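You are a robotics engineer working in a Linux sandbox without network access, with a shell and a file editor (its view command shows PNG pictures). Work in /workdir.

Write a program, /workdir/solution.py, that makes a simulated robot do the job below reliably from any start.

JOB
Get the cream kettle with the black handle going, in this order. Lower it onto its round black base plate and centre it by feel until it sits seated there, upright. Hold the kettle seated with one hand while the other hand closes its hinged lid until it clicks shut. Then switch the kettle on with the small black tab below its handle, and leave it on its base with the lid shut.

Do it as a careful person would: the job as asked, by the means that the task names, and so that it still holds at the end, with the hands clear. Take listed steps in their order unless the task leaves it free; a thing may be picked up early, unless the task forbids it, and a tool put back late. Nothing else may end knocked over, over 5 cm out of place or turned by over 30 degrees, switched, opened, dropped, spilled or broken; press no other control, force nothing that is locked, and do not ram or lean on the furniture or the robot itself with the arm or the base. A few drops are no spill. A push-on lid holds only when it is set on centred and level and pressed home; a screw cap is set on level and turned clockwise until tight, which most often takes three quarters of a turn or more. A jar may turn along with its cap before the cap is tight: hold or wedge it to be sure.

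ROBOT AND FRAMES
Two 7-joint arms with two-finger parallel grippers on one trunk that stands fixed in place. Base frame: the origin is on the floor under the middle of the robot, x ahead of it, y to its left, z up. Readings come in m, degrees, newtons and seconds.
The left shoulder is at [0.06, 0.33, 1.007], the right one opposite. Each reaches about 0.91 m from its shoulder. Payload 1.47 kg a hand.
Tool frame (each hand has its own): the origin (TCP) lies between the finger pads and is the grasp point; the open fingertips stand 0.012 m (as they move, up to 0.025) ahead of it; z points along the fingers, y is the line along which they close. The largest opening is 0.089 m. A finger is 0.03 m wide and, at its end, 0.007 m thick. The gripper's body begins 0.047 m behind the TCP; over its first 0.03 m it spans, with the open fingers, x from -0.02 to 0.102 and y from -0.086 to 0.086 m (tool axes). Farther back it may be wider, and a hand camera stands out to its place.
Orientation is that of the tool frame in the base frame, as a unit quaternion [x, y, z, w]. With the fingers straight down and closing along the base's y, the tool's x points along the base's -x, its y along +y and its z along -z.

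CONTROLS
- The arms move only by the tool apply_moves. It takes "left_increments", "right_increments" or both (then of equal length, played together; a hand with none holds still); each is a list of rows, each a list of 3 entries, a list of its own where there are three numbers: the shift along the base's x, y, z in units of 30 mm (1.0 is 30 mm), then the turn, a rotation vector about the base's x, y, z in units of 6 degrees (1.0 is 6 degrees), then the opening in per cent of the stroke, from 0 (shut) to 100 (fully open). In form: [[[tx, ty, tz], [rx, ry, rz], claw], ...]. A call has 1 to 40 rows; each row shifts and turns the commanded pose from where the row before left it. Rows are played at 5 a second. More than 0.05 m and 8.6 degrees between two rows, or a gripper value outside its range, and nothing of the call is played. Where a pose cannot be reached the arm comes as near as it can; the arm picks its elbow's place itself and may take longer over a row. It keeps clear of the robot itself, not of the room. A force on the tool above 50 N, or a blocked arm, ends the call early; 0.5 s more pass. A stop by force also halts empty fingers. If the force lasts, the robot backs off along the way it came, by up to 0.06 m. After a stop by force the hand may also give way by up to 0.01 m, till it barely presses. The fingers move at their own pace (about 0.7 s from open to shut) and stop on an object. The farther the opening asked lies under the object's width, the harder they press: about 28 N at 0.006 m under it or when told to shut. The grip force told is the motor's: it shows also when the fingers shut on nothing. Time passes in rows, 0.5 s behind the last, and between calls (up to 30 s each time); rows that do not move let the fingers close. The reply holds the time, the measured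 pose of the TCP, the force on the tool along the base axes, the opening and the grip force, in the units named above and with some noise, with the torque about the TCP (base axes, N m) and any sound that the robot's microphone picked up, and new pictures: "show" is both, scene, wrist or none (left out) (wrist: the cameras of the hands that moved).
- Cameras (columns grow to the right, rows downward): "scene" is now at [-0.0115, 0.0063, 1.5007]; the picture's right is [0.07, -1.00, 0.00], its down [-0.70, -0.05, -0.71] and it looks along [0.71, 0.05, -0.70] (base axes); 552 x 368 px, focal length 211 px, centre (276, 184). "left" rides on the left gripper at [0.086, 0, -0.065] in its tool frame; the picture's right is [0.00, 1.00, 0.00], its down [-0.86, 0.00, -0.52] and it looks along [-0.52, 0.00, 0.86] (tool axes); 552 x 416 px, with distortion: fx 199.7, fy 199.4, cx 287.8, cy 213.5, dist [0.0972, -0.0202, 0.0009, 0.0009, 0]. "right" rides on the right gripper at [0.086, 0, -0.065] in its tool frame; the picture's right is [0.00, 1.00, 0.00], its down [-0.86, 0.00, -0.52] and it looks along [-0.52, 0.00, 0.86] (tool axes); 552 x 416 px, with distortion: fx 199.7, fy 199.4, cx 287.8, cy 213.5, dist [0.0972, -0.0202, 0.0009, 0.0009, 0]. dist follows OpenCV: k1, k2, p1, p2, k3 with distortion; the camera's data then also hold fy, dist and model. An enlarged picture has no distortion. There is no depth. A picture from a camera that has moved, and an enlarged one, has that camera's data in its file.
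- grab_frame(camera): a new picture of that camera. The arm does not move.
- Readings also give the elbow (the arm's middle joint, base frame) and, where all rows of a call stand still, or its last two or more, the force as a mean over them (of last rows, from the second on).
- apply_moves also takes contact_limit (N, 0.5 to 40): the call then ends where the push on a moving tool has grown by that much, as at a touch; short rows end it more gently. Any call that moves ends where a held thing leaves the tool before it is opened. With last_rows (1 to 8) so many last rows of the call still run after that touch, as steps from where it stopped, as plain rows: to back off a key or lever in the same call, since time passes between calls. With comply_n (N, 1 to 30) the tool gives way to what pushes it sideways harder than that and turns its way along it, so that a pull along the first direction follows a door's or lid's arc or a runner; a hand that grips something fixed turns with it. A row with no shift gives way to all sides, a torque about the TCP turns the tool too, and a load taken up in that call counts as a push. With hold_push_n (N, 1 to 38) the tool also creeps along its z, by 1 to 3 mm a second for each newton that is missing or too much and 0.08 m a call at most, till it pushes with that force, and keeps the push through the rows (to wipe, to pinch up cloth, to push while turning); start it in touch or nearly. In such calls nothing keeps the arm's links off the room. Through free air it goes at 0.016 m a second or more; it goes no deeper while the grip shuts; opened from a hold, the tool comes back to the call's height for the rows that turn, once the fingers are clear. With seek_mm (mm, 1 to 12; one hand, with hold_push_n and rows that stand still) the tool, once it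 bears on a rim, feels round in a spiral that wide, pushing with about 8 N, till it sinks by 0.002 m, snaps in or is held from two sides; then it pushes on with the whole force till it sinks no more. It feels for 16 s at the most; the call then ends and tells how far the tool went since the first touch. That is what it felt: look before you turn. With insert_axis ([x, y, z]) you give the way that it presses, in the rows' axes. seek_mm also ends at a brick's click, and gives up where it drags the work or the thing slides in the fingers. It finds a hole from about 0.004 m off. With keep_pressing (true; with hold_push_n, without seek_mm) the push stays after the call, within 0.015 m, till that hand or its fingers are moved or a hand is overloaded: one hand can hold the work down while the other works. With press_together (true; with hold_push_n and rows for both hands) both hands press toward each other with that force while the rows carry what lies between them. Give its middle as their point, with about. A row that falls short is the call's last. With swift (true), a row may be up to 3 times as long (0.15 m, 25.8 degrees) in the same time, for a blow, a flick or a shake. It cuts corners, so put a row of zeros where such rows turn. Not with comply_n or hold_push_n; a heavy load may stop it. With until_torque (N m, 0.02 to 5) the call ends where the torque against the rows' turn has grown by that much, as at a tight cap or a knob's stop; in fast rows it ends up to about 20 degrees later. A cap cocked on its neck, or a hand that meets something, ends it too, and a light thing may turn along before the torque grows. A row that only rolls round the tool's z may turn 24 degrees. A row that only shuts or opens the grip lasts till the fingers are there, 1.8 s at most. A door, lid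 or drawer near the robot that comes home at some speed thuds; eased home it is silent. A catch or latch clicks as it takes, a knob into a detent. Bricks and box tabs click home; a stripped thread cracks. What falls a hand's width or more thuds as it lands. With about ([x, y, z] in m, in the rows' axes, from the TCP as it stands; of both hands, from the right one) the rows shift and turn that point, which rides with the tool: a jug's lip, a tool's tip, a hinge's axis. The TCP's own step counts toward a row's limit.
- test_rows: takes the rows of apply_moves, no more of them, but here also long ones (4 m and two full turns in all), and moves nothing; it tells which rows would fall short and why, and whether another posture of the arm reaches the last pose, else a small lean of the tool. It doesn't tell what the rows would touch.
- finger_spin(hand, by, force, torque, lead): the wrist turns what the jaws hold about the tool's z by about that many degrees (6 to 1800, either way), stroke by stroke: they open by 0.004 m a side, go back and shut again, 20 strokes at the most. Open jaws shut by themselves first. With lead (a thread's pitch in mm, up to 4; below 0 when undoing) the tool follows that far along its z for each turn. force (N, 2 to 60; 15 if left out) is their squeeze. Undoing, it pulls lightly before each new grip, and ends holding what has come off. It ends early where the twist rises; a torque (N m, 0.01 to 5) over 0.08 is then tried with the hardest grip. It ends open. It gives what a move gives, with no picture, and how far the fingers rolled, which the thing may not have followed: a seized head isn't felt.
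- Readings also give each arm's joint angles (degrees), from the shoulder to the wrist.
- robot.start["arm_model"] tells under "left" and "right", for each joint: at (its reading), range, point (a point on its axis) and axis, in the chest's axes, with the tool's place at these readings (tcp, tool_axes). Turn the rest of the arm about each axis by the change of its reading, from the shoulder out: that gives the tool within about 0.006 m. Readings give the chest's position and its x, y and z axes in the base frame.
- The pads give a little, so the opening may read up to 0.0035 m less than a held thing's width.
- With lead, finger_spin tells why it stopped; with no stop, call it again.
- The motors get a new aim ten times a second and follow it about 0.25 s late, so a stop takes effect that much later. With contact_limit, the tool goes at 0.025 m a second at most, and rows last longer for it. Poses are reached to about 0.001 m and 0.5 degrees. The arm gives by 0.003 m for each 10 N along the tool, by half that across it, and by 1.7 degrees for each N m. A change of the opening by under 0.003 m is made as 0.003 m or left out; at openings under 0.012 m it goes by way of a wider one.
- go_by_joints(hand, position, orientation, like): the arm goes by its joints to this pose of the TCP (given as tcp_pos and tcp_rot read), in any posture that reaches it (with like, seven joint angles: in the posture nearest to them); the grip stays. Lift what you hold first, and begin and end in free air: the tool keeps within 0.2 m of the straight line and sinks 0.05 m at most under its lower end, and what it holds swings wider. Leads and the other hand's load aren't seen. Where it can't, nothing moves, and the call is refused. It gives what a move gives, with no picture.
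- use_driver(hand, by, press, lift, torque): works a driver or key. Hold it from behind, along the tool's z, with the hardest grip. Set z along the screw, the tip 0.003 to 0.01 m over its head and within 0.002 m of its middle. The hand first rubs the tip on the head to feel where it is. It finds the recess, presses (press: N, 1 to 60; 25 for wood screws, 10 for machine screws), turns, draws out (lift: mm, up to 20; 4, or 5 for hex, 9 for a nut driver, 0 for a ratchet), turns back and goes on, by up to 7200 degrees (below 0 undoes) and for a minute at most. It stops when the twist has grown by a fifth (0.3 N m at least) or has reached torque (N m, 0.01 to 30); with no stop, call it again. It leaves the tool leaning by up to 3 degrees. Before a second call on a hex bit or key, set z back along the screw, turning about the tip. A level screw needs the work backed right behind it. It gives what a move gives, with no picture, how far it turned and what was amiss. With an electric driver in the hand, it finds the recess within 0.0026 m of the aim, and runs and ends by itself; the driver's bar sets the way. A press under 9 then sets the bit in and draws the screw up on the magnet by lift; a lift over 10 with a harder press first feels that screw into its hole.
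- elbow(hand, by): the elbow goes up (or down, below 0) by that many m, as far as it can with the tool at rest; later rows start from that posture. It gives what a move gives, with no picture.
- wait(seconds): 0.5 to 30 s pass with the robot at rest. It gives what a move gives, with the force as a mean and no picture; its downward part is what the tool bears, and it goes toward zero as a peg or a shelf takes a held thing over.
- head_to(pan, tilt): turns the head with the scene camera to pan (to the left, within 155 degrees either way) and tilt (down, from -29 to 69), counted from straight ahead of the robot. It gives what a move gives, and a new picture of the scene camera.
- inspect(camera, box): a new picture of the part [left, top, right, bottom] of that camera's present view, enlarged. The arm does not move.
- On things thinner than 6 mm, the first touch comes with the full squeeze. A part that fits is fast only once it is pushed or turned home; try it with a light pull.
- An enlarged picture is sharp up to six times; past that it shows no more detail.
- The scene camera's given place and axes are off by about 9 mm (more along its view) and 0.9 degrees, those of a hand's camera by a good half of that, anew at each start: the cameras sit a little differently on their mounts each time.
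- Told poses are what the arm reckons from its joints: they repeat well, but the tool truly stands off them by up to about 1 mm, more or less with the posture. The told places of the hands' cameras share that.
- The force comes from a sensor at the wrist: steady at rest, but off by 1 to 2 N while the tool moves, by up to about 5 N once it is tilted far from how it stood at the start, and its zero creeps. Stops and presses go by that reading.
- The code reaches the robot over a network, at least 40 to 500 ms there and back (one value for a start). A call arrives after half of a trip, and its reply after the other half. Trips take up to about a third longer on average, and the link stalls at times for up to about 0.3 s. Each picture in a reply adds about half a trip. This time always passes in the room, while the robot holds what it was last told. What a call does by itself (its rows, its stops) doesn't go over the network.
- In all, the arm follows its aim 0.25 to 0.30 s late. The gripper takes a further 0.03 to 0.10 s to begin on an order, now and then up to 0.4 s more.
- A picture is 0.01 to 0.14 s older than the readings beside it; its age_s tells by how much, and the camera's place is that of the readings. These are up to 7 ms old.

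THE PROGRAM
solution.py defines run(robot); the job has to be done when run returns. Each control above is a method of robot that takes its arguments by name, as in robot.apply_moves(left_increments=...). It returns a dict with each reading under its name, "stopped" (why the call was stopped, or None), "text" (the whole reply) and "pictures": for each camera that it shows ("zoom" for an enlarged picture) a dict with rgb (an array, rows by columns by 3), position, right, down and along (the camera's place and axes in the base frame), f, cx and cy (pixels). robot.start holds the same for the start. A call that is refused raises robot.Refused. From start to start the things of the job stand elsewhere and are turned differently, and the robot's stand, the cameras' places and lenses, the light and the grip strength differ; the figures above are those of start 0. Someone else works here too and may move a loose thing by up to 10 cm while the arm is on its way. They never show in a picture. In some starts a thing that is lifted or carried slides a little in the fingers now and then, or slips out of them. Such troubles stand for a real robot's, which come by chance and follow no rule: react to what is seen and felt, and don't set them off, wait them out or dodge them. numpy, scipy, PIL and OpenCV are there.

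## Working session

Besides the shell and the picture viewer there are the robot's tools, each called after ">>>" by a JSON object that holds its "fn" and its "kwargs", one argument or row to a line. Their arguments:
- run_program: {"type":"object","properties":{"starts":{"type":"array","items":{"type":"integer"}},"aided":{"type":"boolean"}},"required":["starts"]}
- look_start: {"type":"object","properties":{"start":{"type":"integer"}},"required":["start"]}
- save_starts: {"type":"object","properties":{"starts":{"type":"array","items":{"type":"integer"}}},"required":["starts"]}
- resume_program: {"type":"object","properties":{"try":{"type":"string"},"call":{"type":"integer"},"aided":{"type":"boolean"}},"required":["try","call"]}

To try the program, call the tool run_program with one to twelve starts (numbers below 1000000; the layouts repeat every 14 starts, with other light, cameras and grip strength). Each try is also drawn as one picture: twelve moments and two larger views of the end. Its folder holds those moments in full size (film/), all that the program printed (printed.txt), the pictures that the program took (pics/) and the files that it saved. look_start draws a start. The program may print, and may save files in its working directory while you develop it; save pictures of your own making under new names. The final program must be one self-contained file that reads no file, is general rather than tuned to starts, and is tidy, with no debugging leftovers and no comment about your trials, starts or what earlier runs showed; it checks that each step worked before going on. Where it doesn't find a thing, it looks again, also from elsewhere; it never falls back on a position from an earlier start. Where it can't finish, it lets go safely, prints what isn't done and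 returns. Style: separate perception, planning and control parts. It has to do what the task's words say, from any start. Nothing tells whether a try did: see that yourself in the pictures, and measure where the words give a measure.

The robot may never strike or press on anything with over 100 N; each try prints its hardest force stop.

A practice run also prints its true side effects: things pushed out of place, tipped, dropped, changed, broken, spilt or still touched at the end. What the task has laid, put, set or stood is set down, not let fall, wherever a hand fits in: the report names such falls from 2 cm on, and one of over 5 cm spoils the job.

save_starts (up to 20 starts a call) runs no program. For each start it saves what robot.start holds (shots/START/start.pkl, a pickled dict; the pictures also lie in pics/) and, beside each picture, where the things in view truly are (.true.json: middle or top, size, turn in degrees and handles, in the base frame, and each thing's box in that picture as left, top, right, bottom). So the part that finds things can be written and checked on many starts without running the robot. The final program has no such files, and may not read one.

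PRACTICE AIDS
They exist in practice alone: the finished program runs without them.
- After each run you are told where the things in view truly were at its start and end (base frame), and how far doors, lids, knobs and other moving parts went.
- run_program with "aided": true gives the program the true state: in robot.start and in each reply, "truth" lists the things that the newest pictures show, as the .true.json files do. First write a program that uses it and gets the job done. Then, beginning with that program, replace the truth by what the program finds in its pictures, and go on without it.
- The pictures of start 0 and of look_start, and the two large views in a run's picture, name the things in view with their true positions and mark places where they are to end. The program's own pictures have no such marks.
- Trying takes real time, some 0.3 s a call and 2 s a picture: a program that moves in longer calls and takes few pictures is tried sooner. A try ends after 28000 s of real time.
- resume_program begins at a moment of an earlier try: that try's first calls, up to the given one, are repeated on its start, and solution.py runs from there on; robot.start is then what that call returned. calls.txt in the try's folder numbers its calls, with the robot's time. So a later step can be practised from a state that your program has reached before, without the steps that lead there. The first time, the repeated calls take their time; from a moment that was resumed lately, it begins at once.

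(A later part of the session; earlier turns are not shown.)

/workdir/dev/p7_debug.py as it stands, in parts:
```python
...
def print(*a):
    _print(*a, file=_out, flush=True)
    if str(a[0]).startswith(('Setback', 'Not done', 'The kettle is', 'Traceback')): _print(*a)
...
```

>>> {"fn": "run_program", "kwargs": {
  "starts": [138,139,141,143]
}}

```text
start 138: the program ran to its end; ended at 372 s after 220 calls; force stops 0; side effects: none; picture: runs/041_start138/film.png
truly, at the start (base frame, m): kettle middle [0.437, 0.159, 0.958], turned -79.0 degrees; kettle base top [0.748, 0.076, 0.877], turned 156.0 degrees; kettle lid middle [0.441, 0.138, 1.116], turned to 82.0 degrees (shut 0.0, open 82.0); kettle switch middle [0.346, 0.118, 0.882], turned to 0.0 degrees (shut 0.0, open 14.0); microwave power dial middle [0.46, 0.427, 1.054], turned to 180.0 degrees (shut 0.0, open 180.0); microwave timer dial middle [0.46, 0.427, 0.957], turned to 0.0 degrees (shut 0.0, open 300.0); coffee machine lid middle [0.708, -0.219, 1.166], turned to -0.0 degrees (shut 0.0, open 100.0); mug middle [0.43, -0.52, 0.907], turned -10.0 degrees; tea towel middle [0.428, -0.271, 0.863], its own corners [[0.352, -0.381, 0.861], [0.359, -0.382, 0.863], [0.358, -0.374, 0.864], [0.355, -0.372, 0.866]], 27% lying open
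truly, at the end (base frame, m): kettle middle [0.732, 0.05, 0.974], turned -118.0 degrees; kettle lid middle [0.745, 0.074, 1.075], turned to -0.0 degrees (shut 0.0, open 82.0); kettle switch middle [0.636, 0.074, 0.889], turned to 14.0 degrees (shut 0.0, open 14.0); microwave power dial middle [0.46, 0.427, 1.054], turned to 180.0 degrees (shut 0.0, open 180.0)
truly, parts that move: kettle lid turns from 0 (shut) to 82 (open) degrees: 82 at the start, 0 to 82 on the way, -0 at the end; kettle switch turns from 0 (shut) to 14 (open) degrees: 0 at the start, 0 to 14 on the way, 14 at the end; microwave power dial turns from 0 (shut) to 180 (open) degrees: 180 at the start, 180 to 180 on the way, 180 at the end; microwave timer dial turns from 0 (shut) to 300 (open) degrees: 0 at the start, 0 to 0 on the way, 0 at the end; coffee machine lid turns from 0 (shut) to 100 (open) degrees: -0 at the start, -0 to -0 on the way, -0 at the end; coffee machine switch turns from -7 (shut) to 7 (open) degrees: -7 at the start, -7 to -7 on the way, -7 at the end
The kettle is on its base, shut and switched on.

start 139: the program ran to its end; ended at 331 s after 201 calls; force stops 0; side effects: none; picture: runs/041_start139/film.png
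truly, at the start (base frame, m): kettle middle [0.442, 0.014, 0.958], turned -65.0 degrees; kettle base top [0.743, 0.02, 0.877], turned 60.0 degrees; kettle lid middle [0.452, -0.005, 1.116], turned to 82.0 degrees (shut 0.0, open 82.0); kettle switch middle [0.365, -0.048, 0.882], turned to 0.0 degrees (shut 0.0, open 14.0); coffee machine lid middle [0.758, -0.22, 1.166], turned to -0.0 degrees (shut 0.0, open 100.0); tea towel middle [0.478, -0.271, 0.863], its own corners [[0.402, -0.381, 0.861], [0.409, -0.382, 0.863], [0.408, -0.374, 0.864], [0.405, -0.372, 0.866]], 27% lying open
truly, at the end (base frame, m): kettle middle [0.72, -0.001, 0.974], turned -134.0 degrees; kettle lid middle [0.74, 0.019, 1.075], turned to -0.0 degrees (shut 0.0, open 82.0); kettle switch middle [0.636, 0.05, 0.889], turned to 14.0 degrees (shut 0.0, open 14.0); microwave power dial middle [0.511, 0.426, 1.054], turned to 180.0 degrees (shut 0.0, open 180.0)
truly, parts that move: kettle lid turns from 0 (shut) to 82 (open) degrees: 82 at the start, -0 to 82 on the way, -0 at the end; kettle switch turns from 0 (shut) to 14 (open) degrees: 0 at the start, 0 to 14 on the way, 14 at the end; coffee machine lid turns from 0 (shut) to 100 (open) degrees: -0 at the start, -0 to -0 on the way, -0 at the end; microwave power dial turns from 0 (shut) to 180 (open) degrees: 180 at the start, 180 to 180 on the way, 180 at the end; microwave timer dial turns from 0 (shut) to 300 (open) degrees: 0 at the start, 0 to 0 on the way, 0 at the end; coffee machine switch turns from -7 (shut) to 7 (open) degrees: -7 at the start, -7 to -7 on the way, -7 at the end; microwave door turns from 0 (shut) to 100 (open) degrees: 0 at the start, 0 to 0 on the way, 0 at the end
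The kettle is on its base, shut and switched on.

start 141: the program ran to its end; ended at 817 s after 608 calls; force stops 0; side effects: none; picture: runs/041_start141/film.png
truly, at the start (base frame, m): kettle middle [0.56, -0.17, 0.958], turned -43.0 degrees; kettle base top [0.622, -0.51, 0.877], turned 54.0 degrees; kettle lid middle [0.577, -0.185, 1.116], turned to 82.0 degrees (shut 0.0, open 82.0); kettle switch middle [0.512, -0.257, 0.882], turned to 0.0 degrees (shut 0.0, open 14.0); microwave power dial middle [0.733, -0.059, 1.054], turned to 180.0 degrees (shut 0.0, open 180.0); microwave timer dial middle [0.733, -0.059, 0.957], turned to 0.0 degrees (shut 0.0, open 300.0)
truly, at the end (base frame, m): kettle middle [0.616, -0.48, 0.974], turned 101.0 degrees; kettle lid middle [0.62, -0.508, 1.075], turned to -0.0 degrees (shut 0.0, open 82.0); kettle switch middle [0.705, -0.439, 0.889], turned to 14.0 degrees (shut 0.0, open 14.0)
truly, parts that move: kettle lid turns from 0 (shut) to 82 (open) degrees: 82 at the start, -0 to 82 on the way, -0 at the end; kettle switch turns from 0 (shut) to 14 (open) degrees: 0 at the start, 0 to 14 on the way, 14 at the end; microwave power dial turns from 0 (shut) to 180 (open) degrees: 180 at the start, 180 to 180 on the way, 180 at the end; microwave timer dial turns from 0 (shut) to 300 (open) degrees: 0 at the start, 0 to 0 on the way, 0 at the end; coffee machine lid turns from 0 (shut) to 100 (open) degrees: -0 at the start, -0 to -0 on the way, -0 at the end; microwave door turns from 0 (shut) to 100 (open) degrees: 0 at the start, 0 to 0 on the way, 0 at the end; microwave turntable turns from 0 (shut) to 90 (open) degrees: 0 at the start, 0 to 0 on the way, 0 at the end; coffee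 machine switch turns from -7 (shut) to 7 (open) degrees: -7 at the start, -7 to -7 on the way, -7 at the end
Setback: the right arm has no free way.
Setback: the right hand was stopped in row 2 (right hand): the force on the tool changed by as much as was asked.
The kettle is on its base, shut and switched on.

start 143: the program ran to its end; ended at 583 s after 397 calls; force stops 0; side effects: none; picture: runs/041_start143/film.png
truly, at the start (base frame, m): kettle middle [0.484, -0.044, 0.958], turned 6.0 degrees; kettle base top [0.666, 0.26, 0.877], turned 102.0 degrees; kettle lid middle [0.506, -0.041, 1.116], turned to 82.0 degrees (shut 0.0, open 82.0); kettle switch middle [0.519, -0.137, 0.882], turned to 0.0 degrees (shut 0.0, open 14.0); microwave power dial middle [0.511, 0.426, 1.054], turned to 180.0 degrees (shut 0.0, open 180.0); microwave timer dial middle [0.511, 0.426, 0.957], turned to 0.0 degrees (shut 0.0, open 300.0)
truly, at the end (base frame, m): kettle middle [0.645, 0.235, 0.974], turned -127.0 degrees; kettle lid middle [0.663, 0.257, 1.075], turned to -0.0 degrees (shut 0.0, open 82.0); kettle switch middle [0.555, 0.274, 0.889], turned to 14.0 degrees (shut 0.0, open 14.0); microwave power dial middle [0.511, 0.426, 1.054], turned to 180.0 degrees (shut 0.0, open 180.0)
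truly, parts that move: kettle lid turns from 0 (shut) to 82 (open) degrees: 82 at the start, 0 to 82 on the way, -0 at the end; kettle switch turns from 0 (shut) to 14 (open) degrees: 0 at the start, 0 to 14 on the way, 14 at the end; microwave power dial turns from 0 (shut) to 180 (open) degrees: 180 at the start, 180 to 180 on the way, 180 at the end; microwave timer dial turns from 0 (shut) to 300 (open) degrees: 0 at the start, 0 to 0 on the way, 0 at the end; coffee machine lid turns from 0 (shut) to 100 (open) degrees: -0 at the start, -0 to -0 on the way, -0 at the end; coffee machine switch turns from -7 (shut) to 7 (open) degrees: -7 at the start, -7 to -7 on the way, -7 at the end; microwave door turns from 0 (shut) to 100 (open) degrees: 0 at the start, 0 to 0 on the way, 0 at the end
The kettle is on its base, shut and switched on.
```

View /workdir/runs/040_start127/film.png

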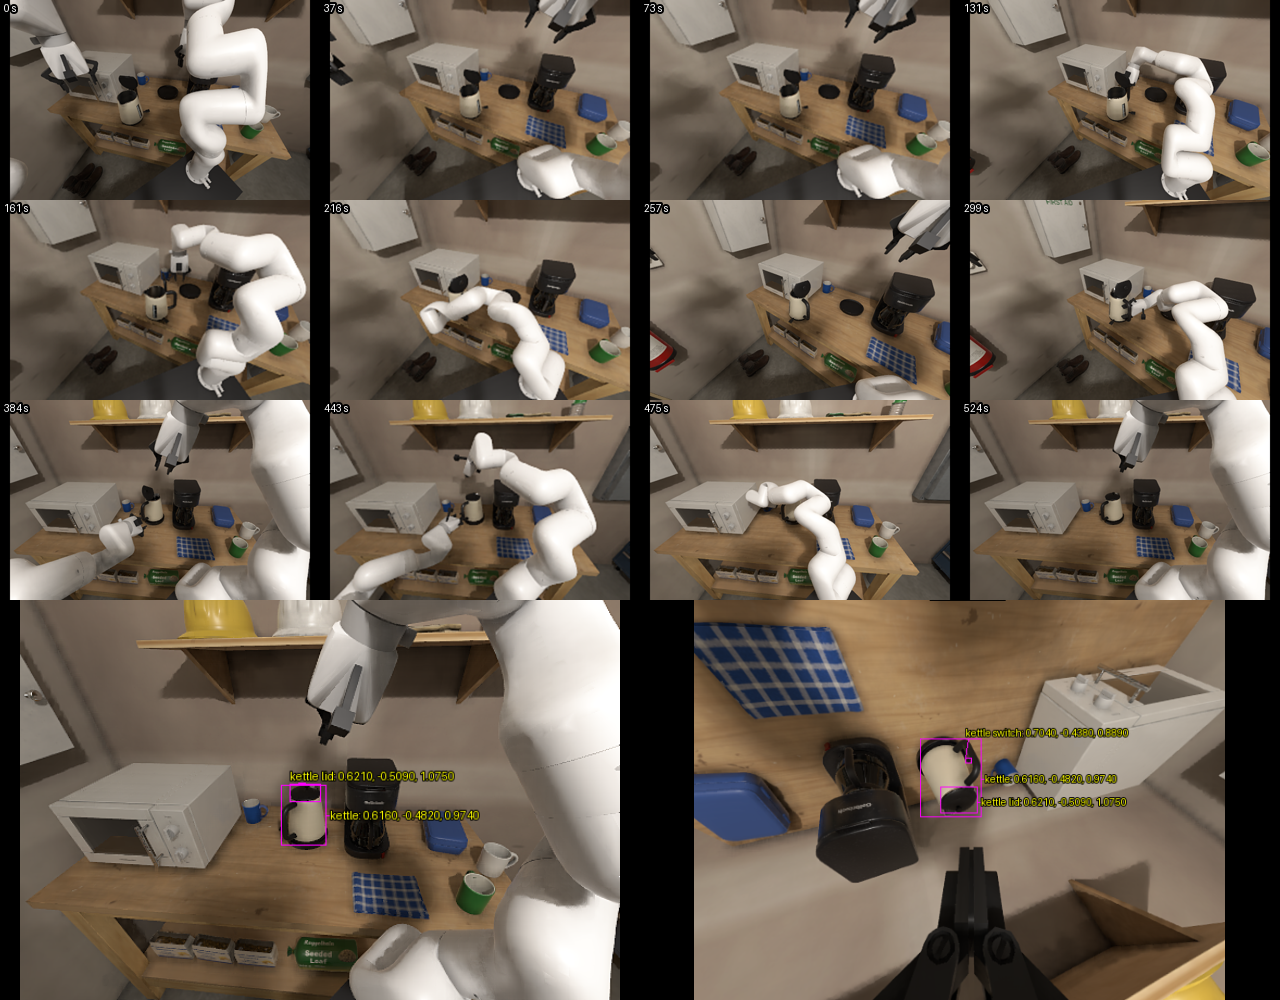

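```bash
cd /workdir; python3 - <<'E'
import numpy as np
R={126:(.844,.072,-142,.869,.089),127:(.616,-.482,103,.622,-.510),128:(.679,.24,-86,.677,.271),129:(.646,.235,-125,.666,.26),130:(.593,.224,-79,.586,.257),131:(.781,.013,-103,.785,.045),132:(.696,.087,152,.725,.07),133:(.666,.177,-142,.689,.194),134:(.663,.014,153,.691,-.001),135:(.736,.047,-119,.753,.074),136:(.64,.113,-102,.648,.144),137:(.777,.018,-135,.799,.039),138:(.732,.05,-118,.748,.076),139:(.72,-.001,-134,.743,.02),141:(.616,-.48,101,.622,-.51),143:(.645,.235,-127,.666,.26)}
print({s:round(1000*float(np.hypot(x-.0315*np.cos(np.radians(a))-bx,y-.0315*np.sin(np.radians(a))-by)),1) for s,(x,y,a,bx,by) in R.items()})
E
cat runs/041_start141/printed.txt; grep -n -i "stop\|refus" runs/041_start141/calls.txt | head; ls runs/041_start141 runs/041_start141/film; awk '{print $2,$4}' runs/041_start141/calls.txt | awk '{printf "%s%s ", ($2=="apply_moves"?"a":$2=="go_by_joints"?"g":$2=="head_to"?"H":$2=="wait"?"w":"."), (NR%20==0?"["NR" t"$1"]\n":"")}' | tr -d ' '
```

```text
{126: 2.4, 127: 2.9, 128: 0.5, 129: 2.1, 130: 2.3, 131: 3.4, 132: 2.5, 133: 3.0, 134: 0.7, 135: 1.8, 136: 1.5, 137: 1.3, 138: 2.2, 139: 2.0, 141: 0.9, 143: 2.0}
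Setback: the right arm has no free way.
Setback: the right hand was stopped in row 2 (right hand): the force on the tool changed by as much as was asked.
The kettle is on its base, shut and switched on.
runs/041_start141:
calls.txt
film
film.png
pics
printed.txt
solution.py

runs/041_start141/film:
00_0s.png
01_106s.png
02_183s.png
03_270s.png
04_370s.png
05_472s.png
06_537s.png
07_618s.png
08_645s.png
09_693s.png
10_767s.png
11_817s.png
gggggggHgggw.gggw.gg[20t28.6]
w.gggggw.gggw.ggw.gg[40t58.6]
ggagggH...gH..gH..aa[60t109.4]
H..aH..aH..aH..gggga[80t156.8]
gggH..ggH...ggH..aaH[100t176.5]
..aH..aH..aH..aH..aH[120t193.7]
..aH..ggggaggggH...g[140t242.9]
gH..gH..aaH..aH..aH.[160t258.8]
.aH..aH..aH..aH..ggg[180t275.9]
gagggH..ggH..gggH..a[200t293.6]
aaaaH..aaaaaaaaawaaa[220t336.5]
aaawaH..agggggH.H.ag[240t374.9]
ggggH..gggH..ggggggg[260t393.5]
ggH..aaaaaH..aaaaaaa[280t424.7]
aaggggggH....ggggggH[300t453.3]
....awaaaaaaaaaaaH..[320t471.9]
..aaaH..H....awgggga[340t491.4]
waaaaaaaaaaaaggggggg[360t520.2]
gH.aggggH..gggH..ggH[380t541.4]
..aaaaaH..aaaaaaaaag[400t568.6]
gggggH....ggggggH...[420t590.4]
.awaaaaaaaaaaaaH....[440t609.9]
aaaH..H....awaaaaaaa[460t631.5]
aaH....aaaH..H....aw[480t649.1]
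aaaaaaaaaH....wagggg[500t673.8]
ggggaggH...gH...gH..[520t693.2]
aaaagggawaaaaaaaaaaa[540t729.7]
aaaaaaaagggggggggagg[560t761.5]
gH...gH...gH..aawaaa[580t780.1]
aaaaaaaaawaaaaaaaaaa[600t805.3]
agggggH.
```

View /workdir/runs/041_start141/film.png

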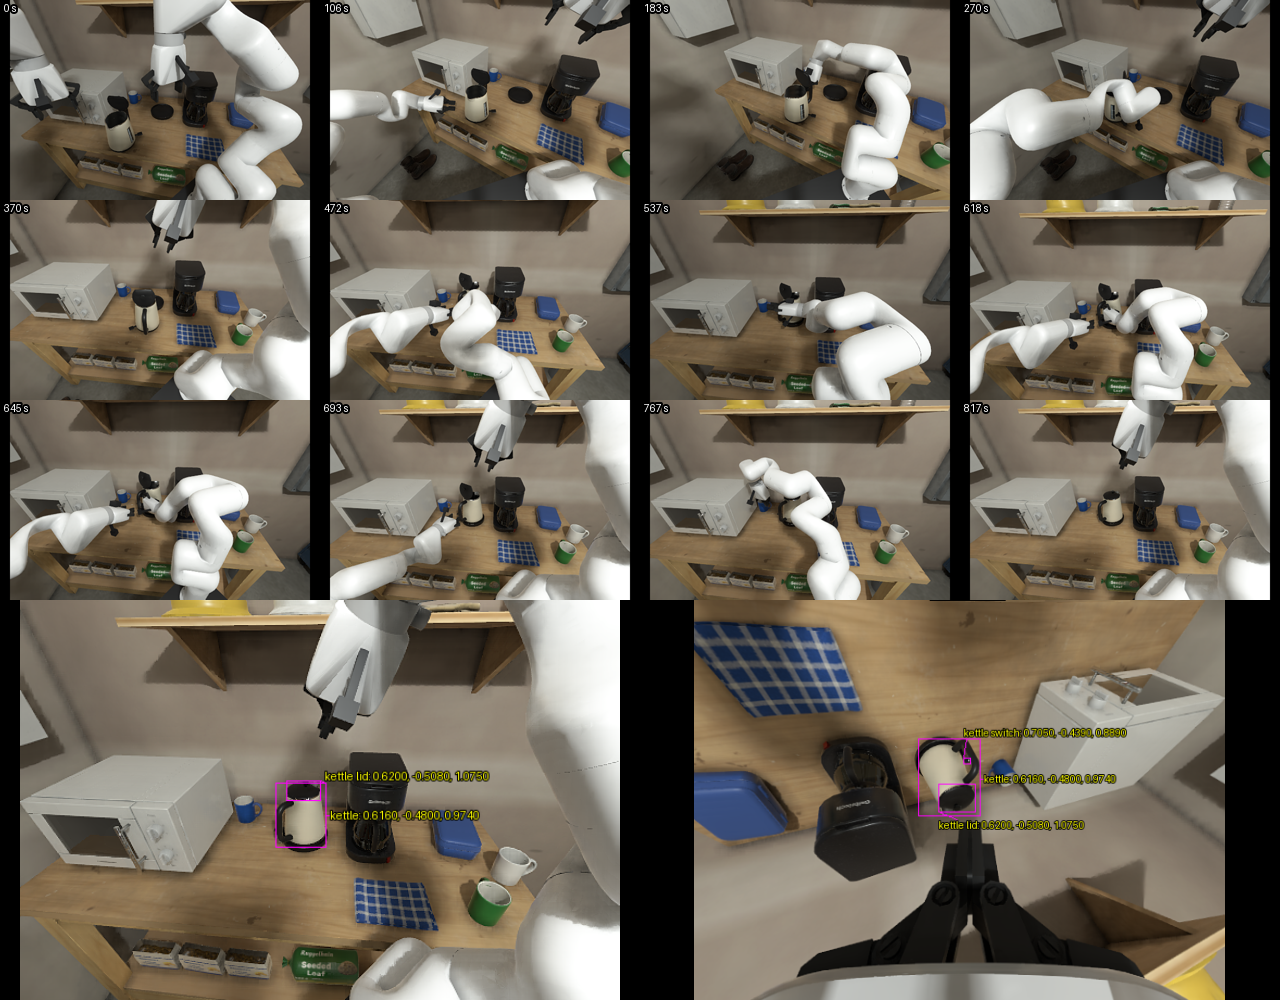

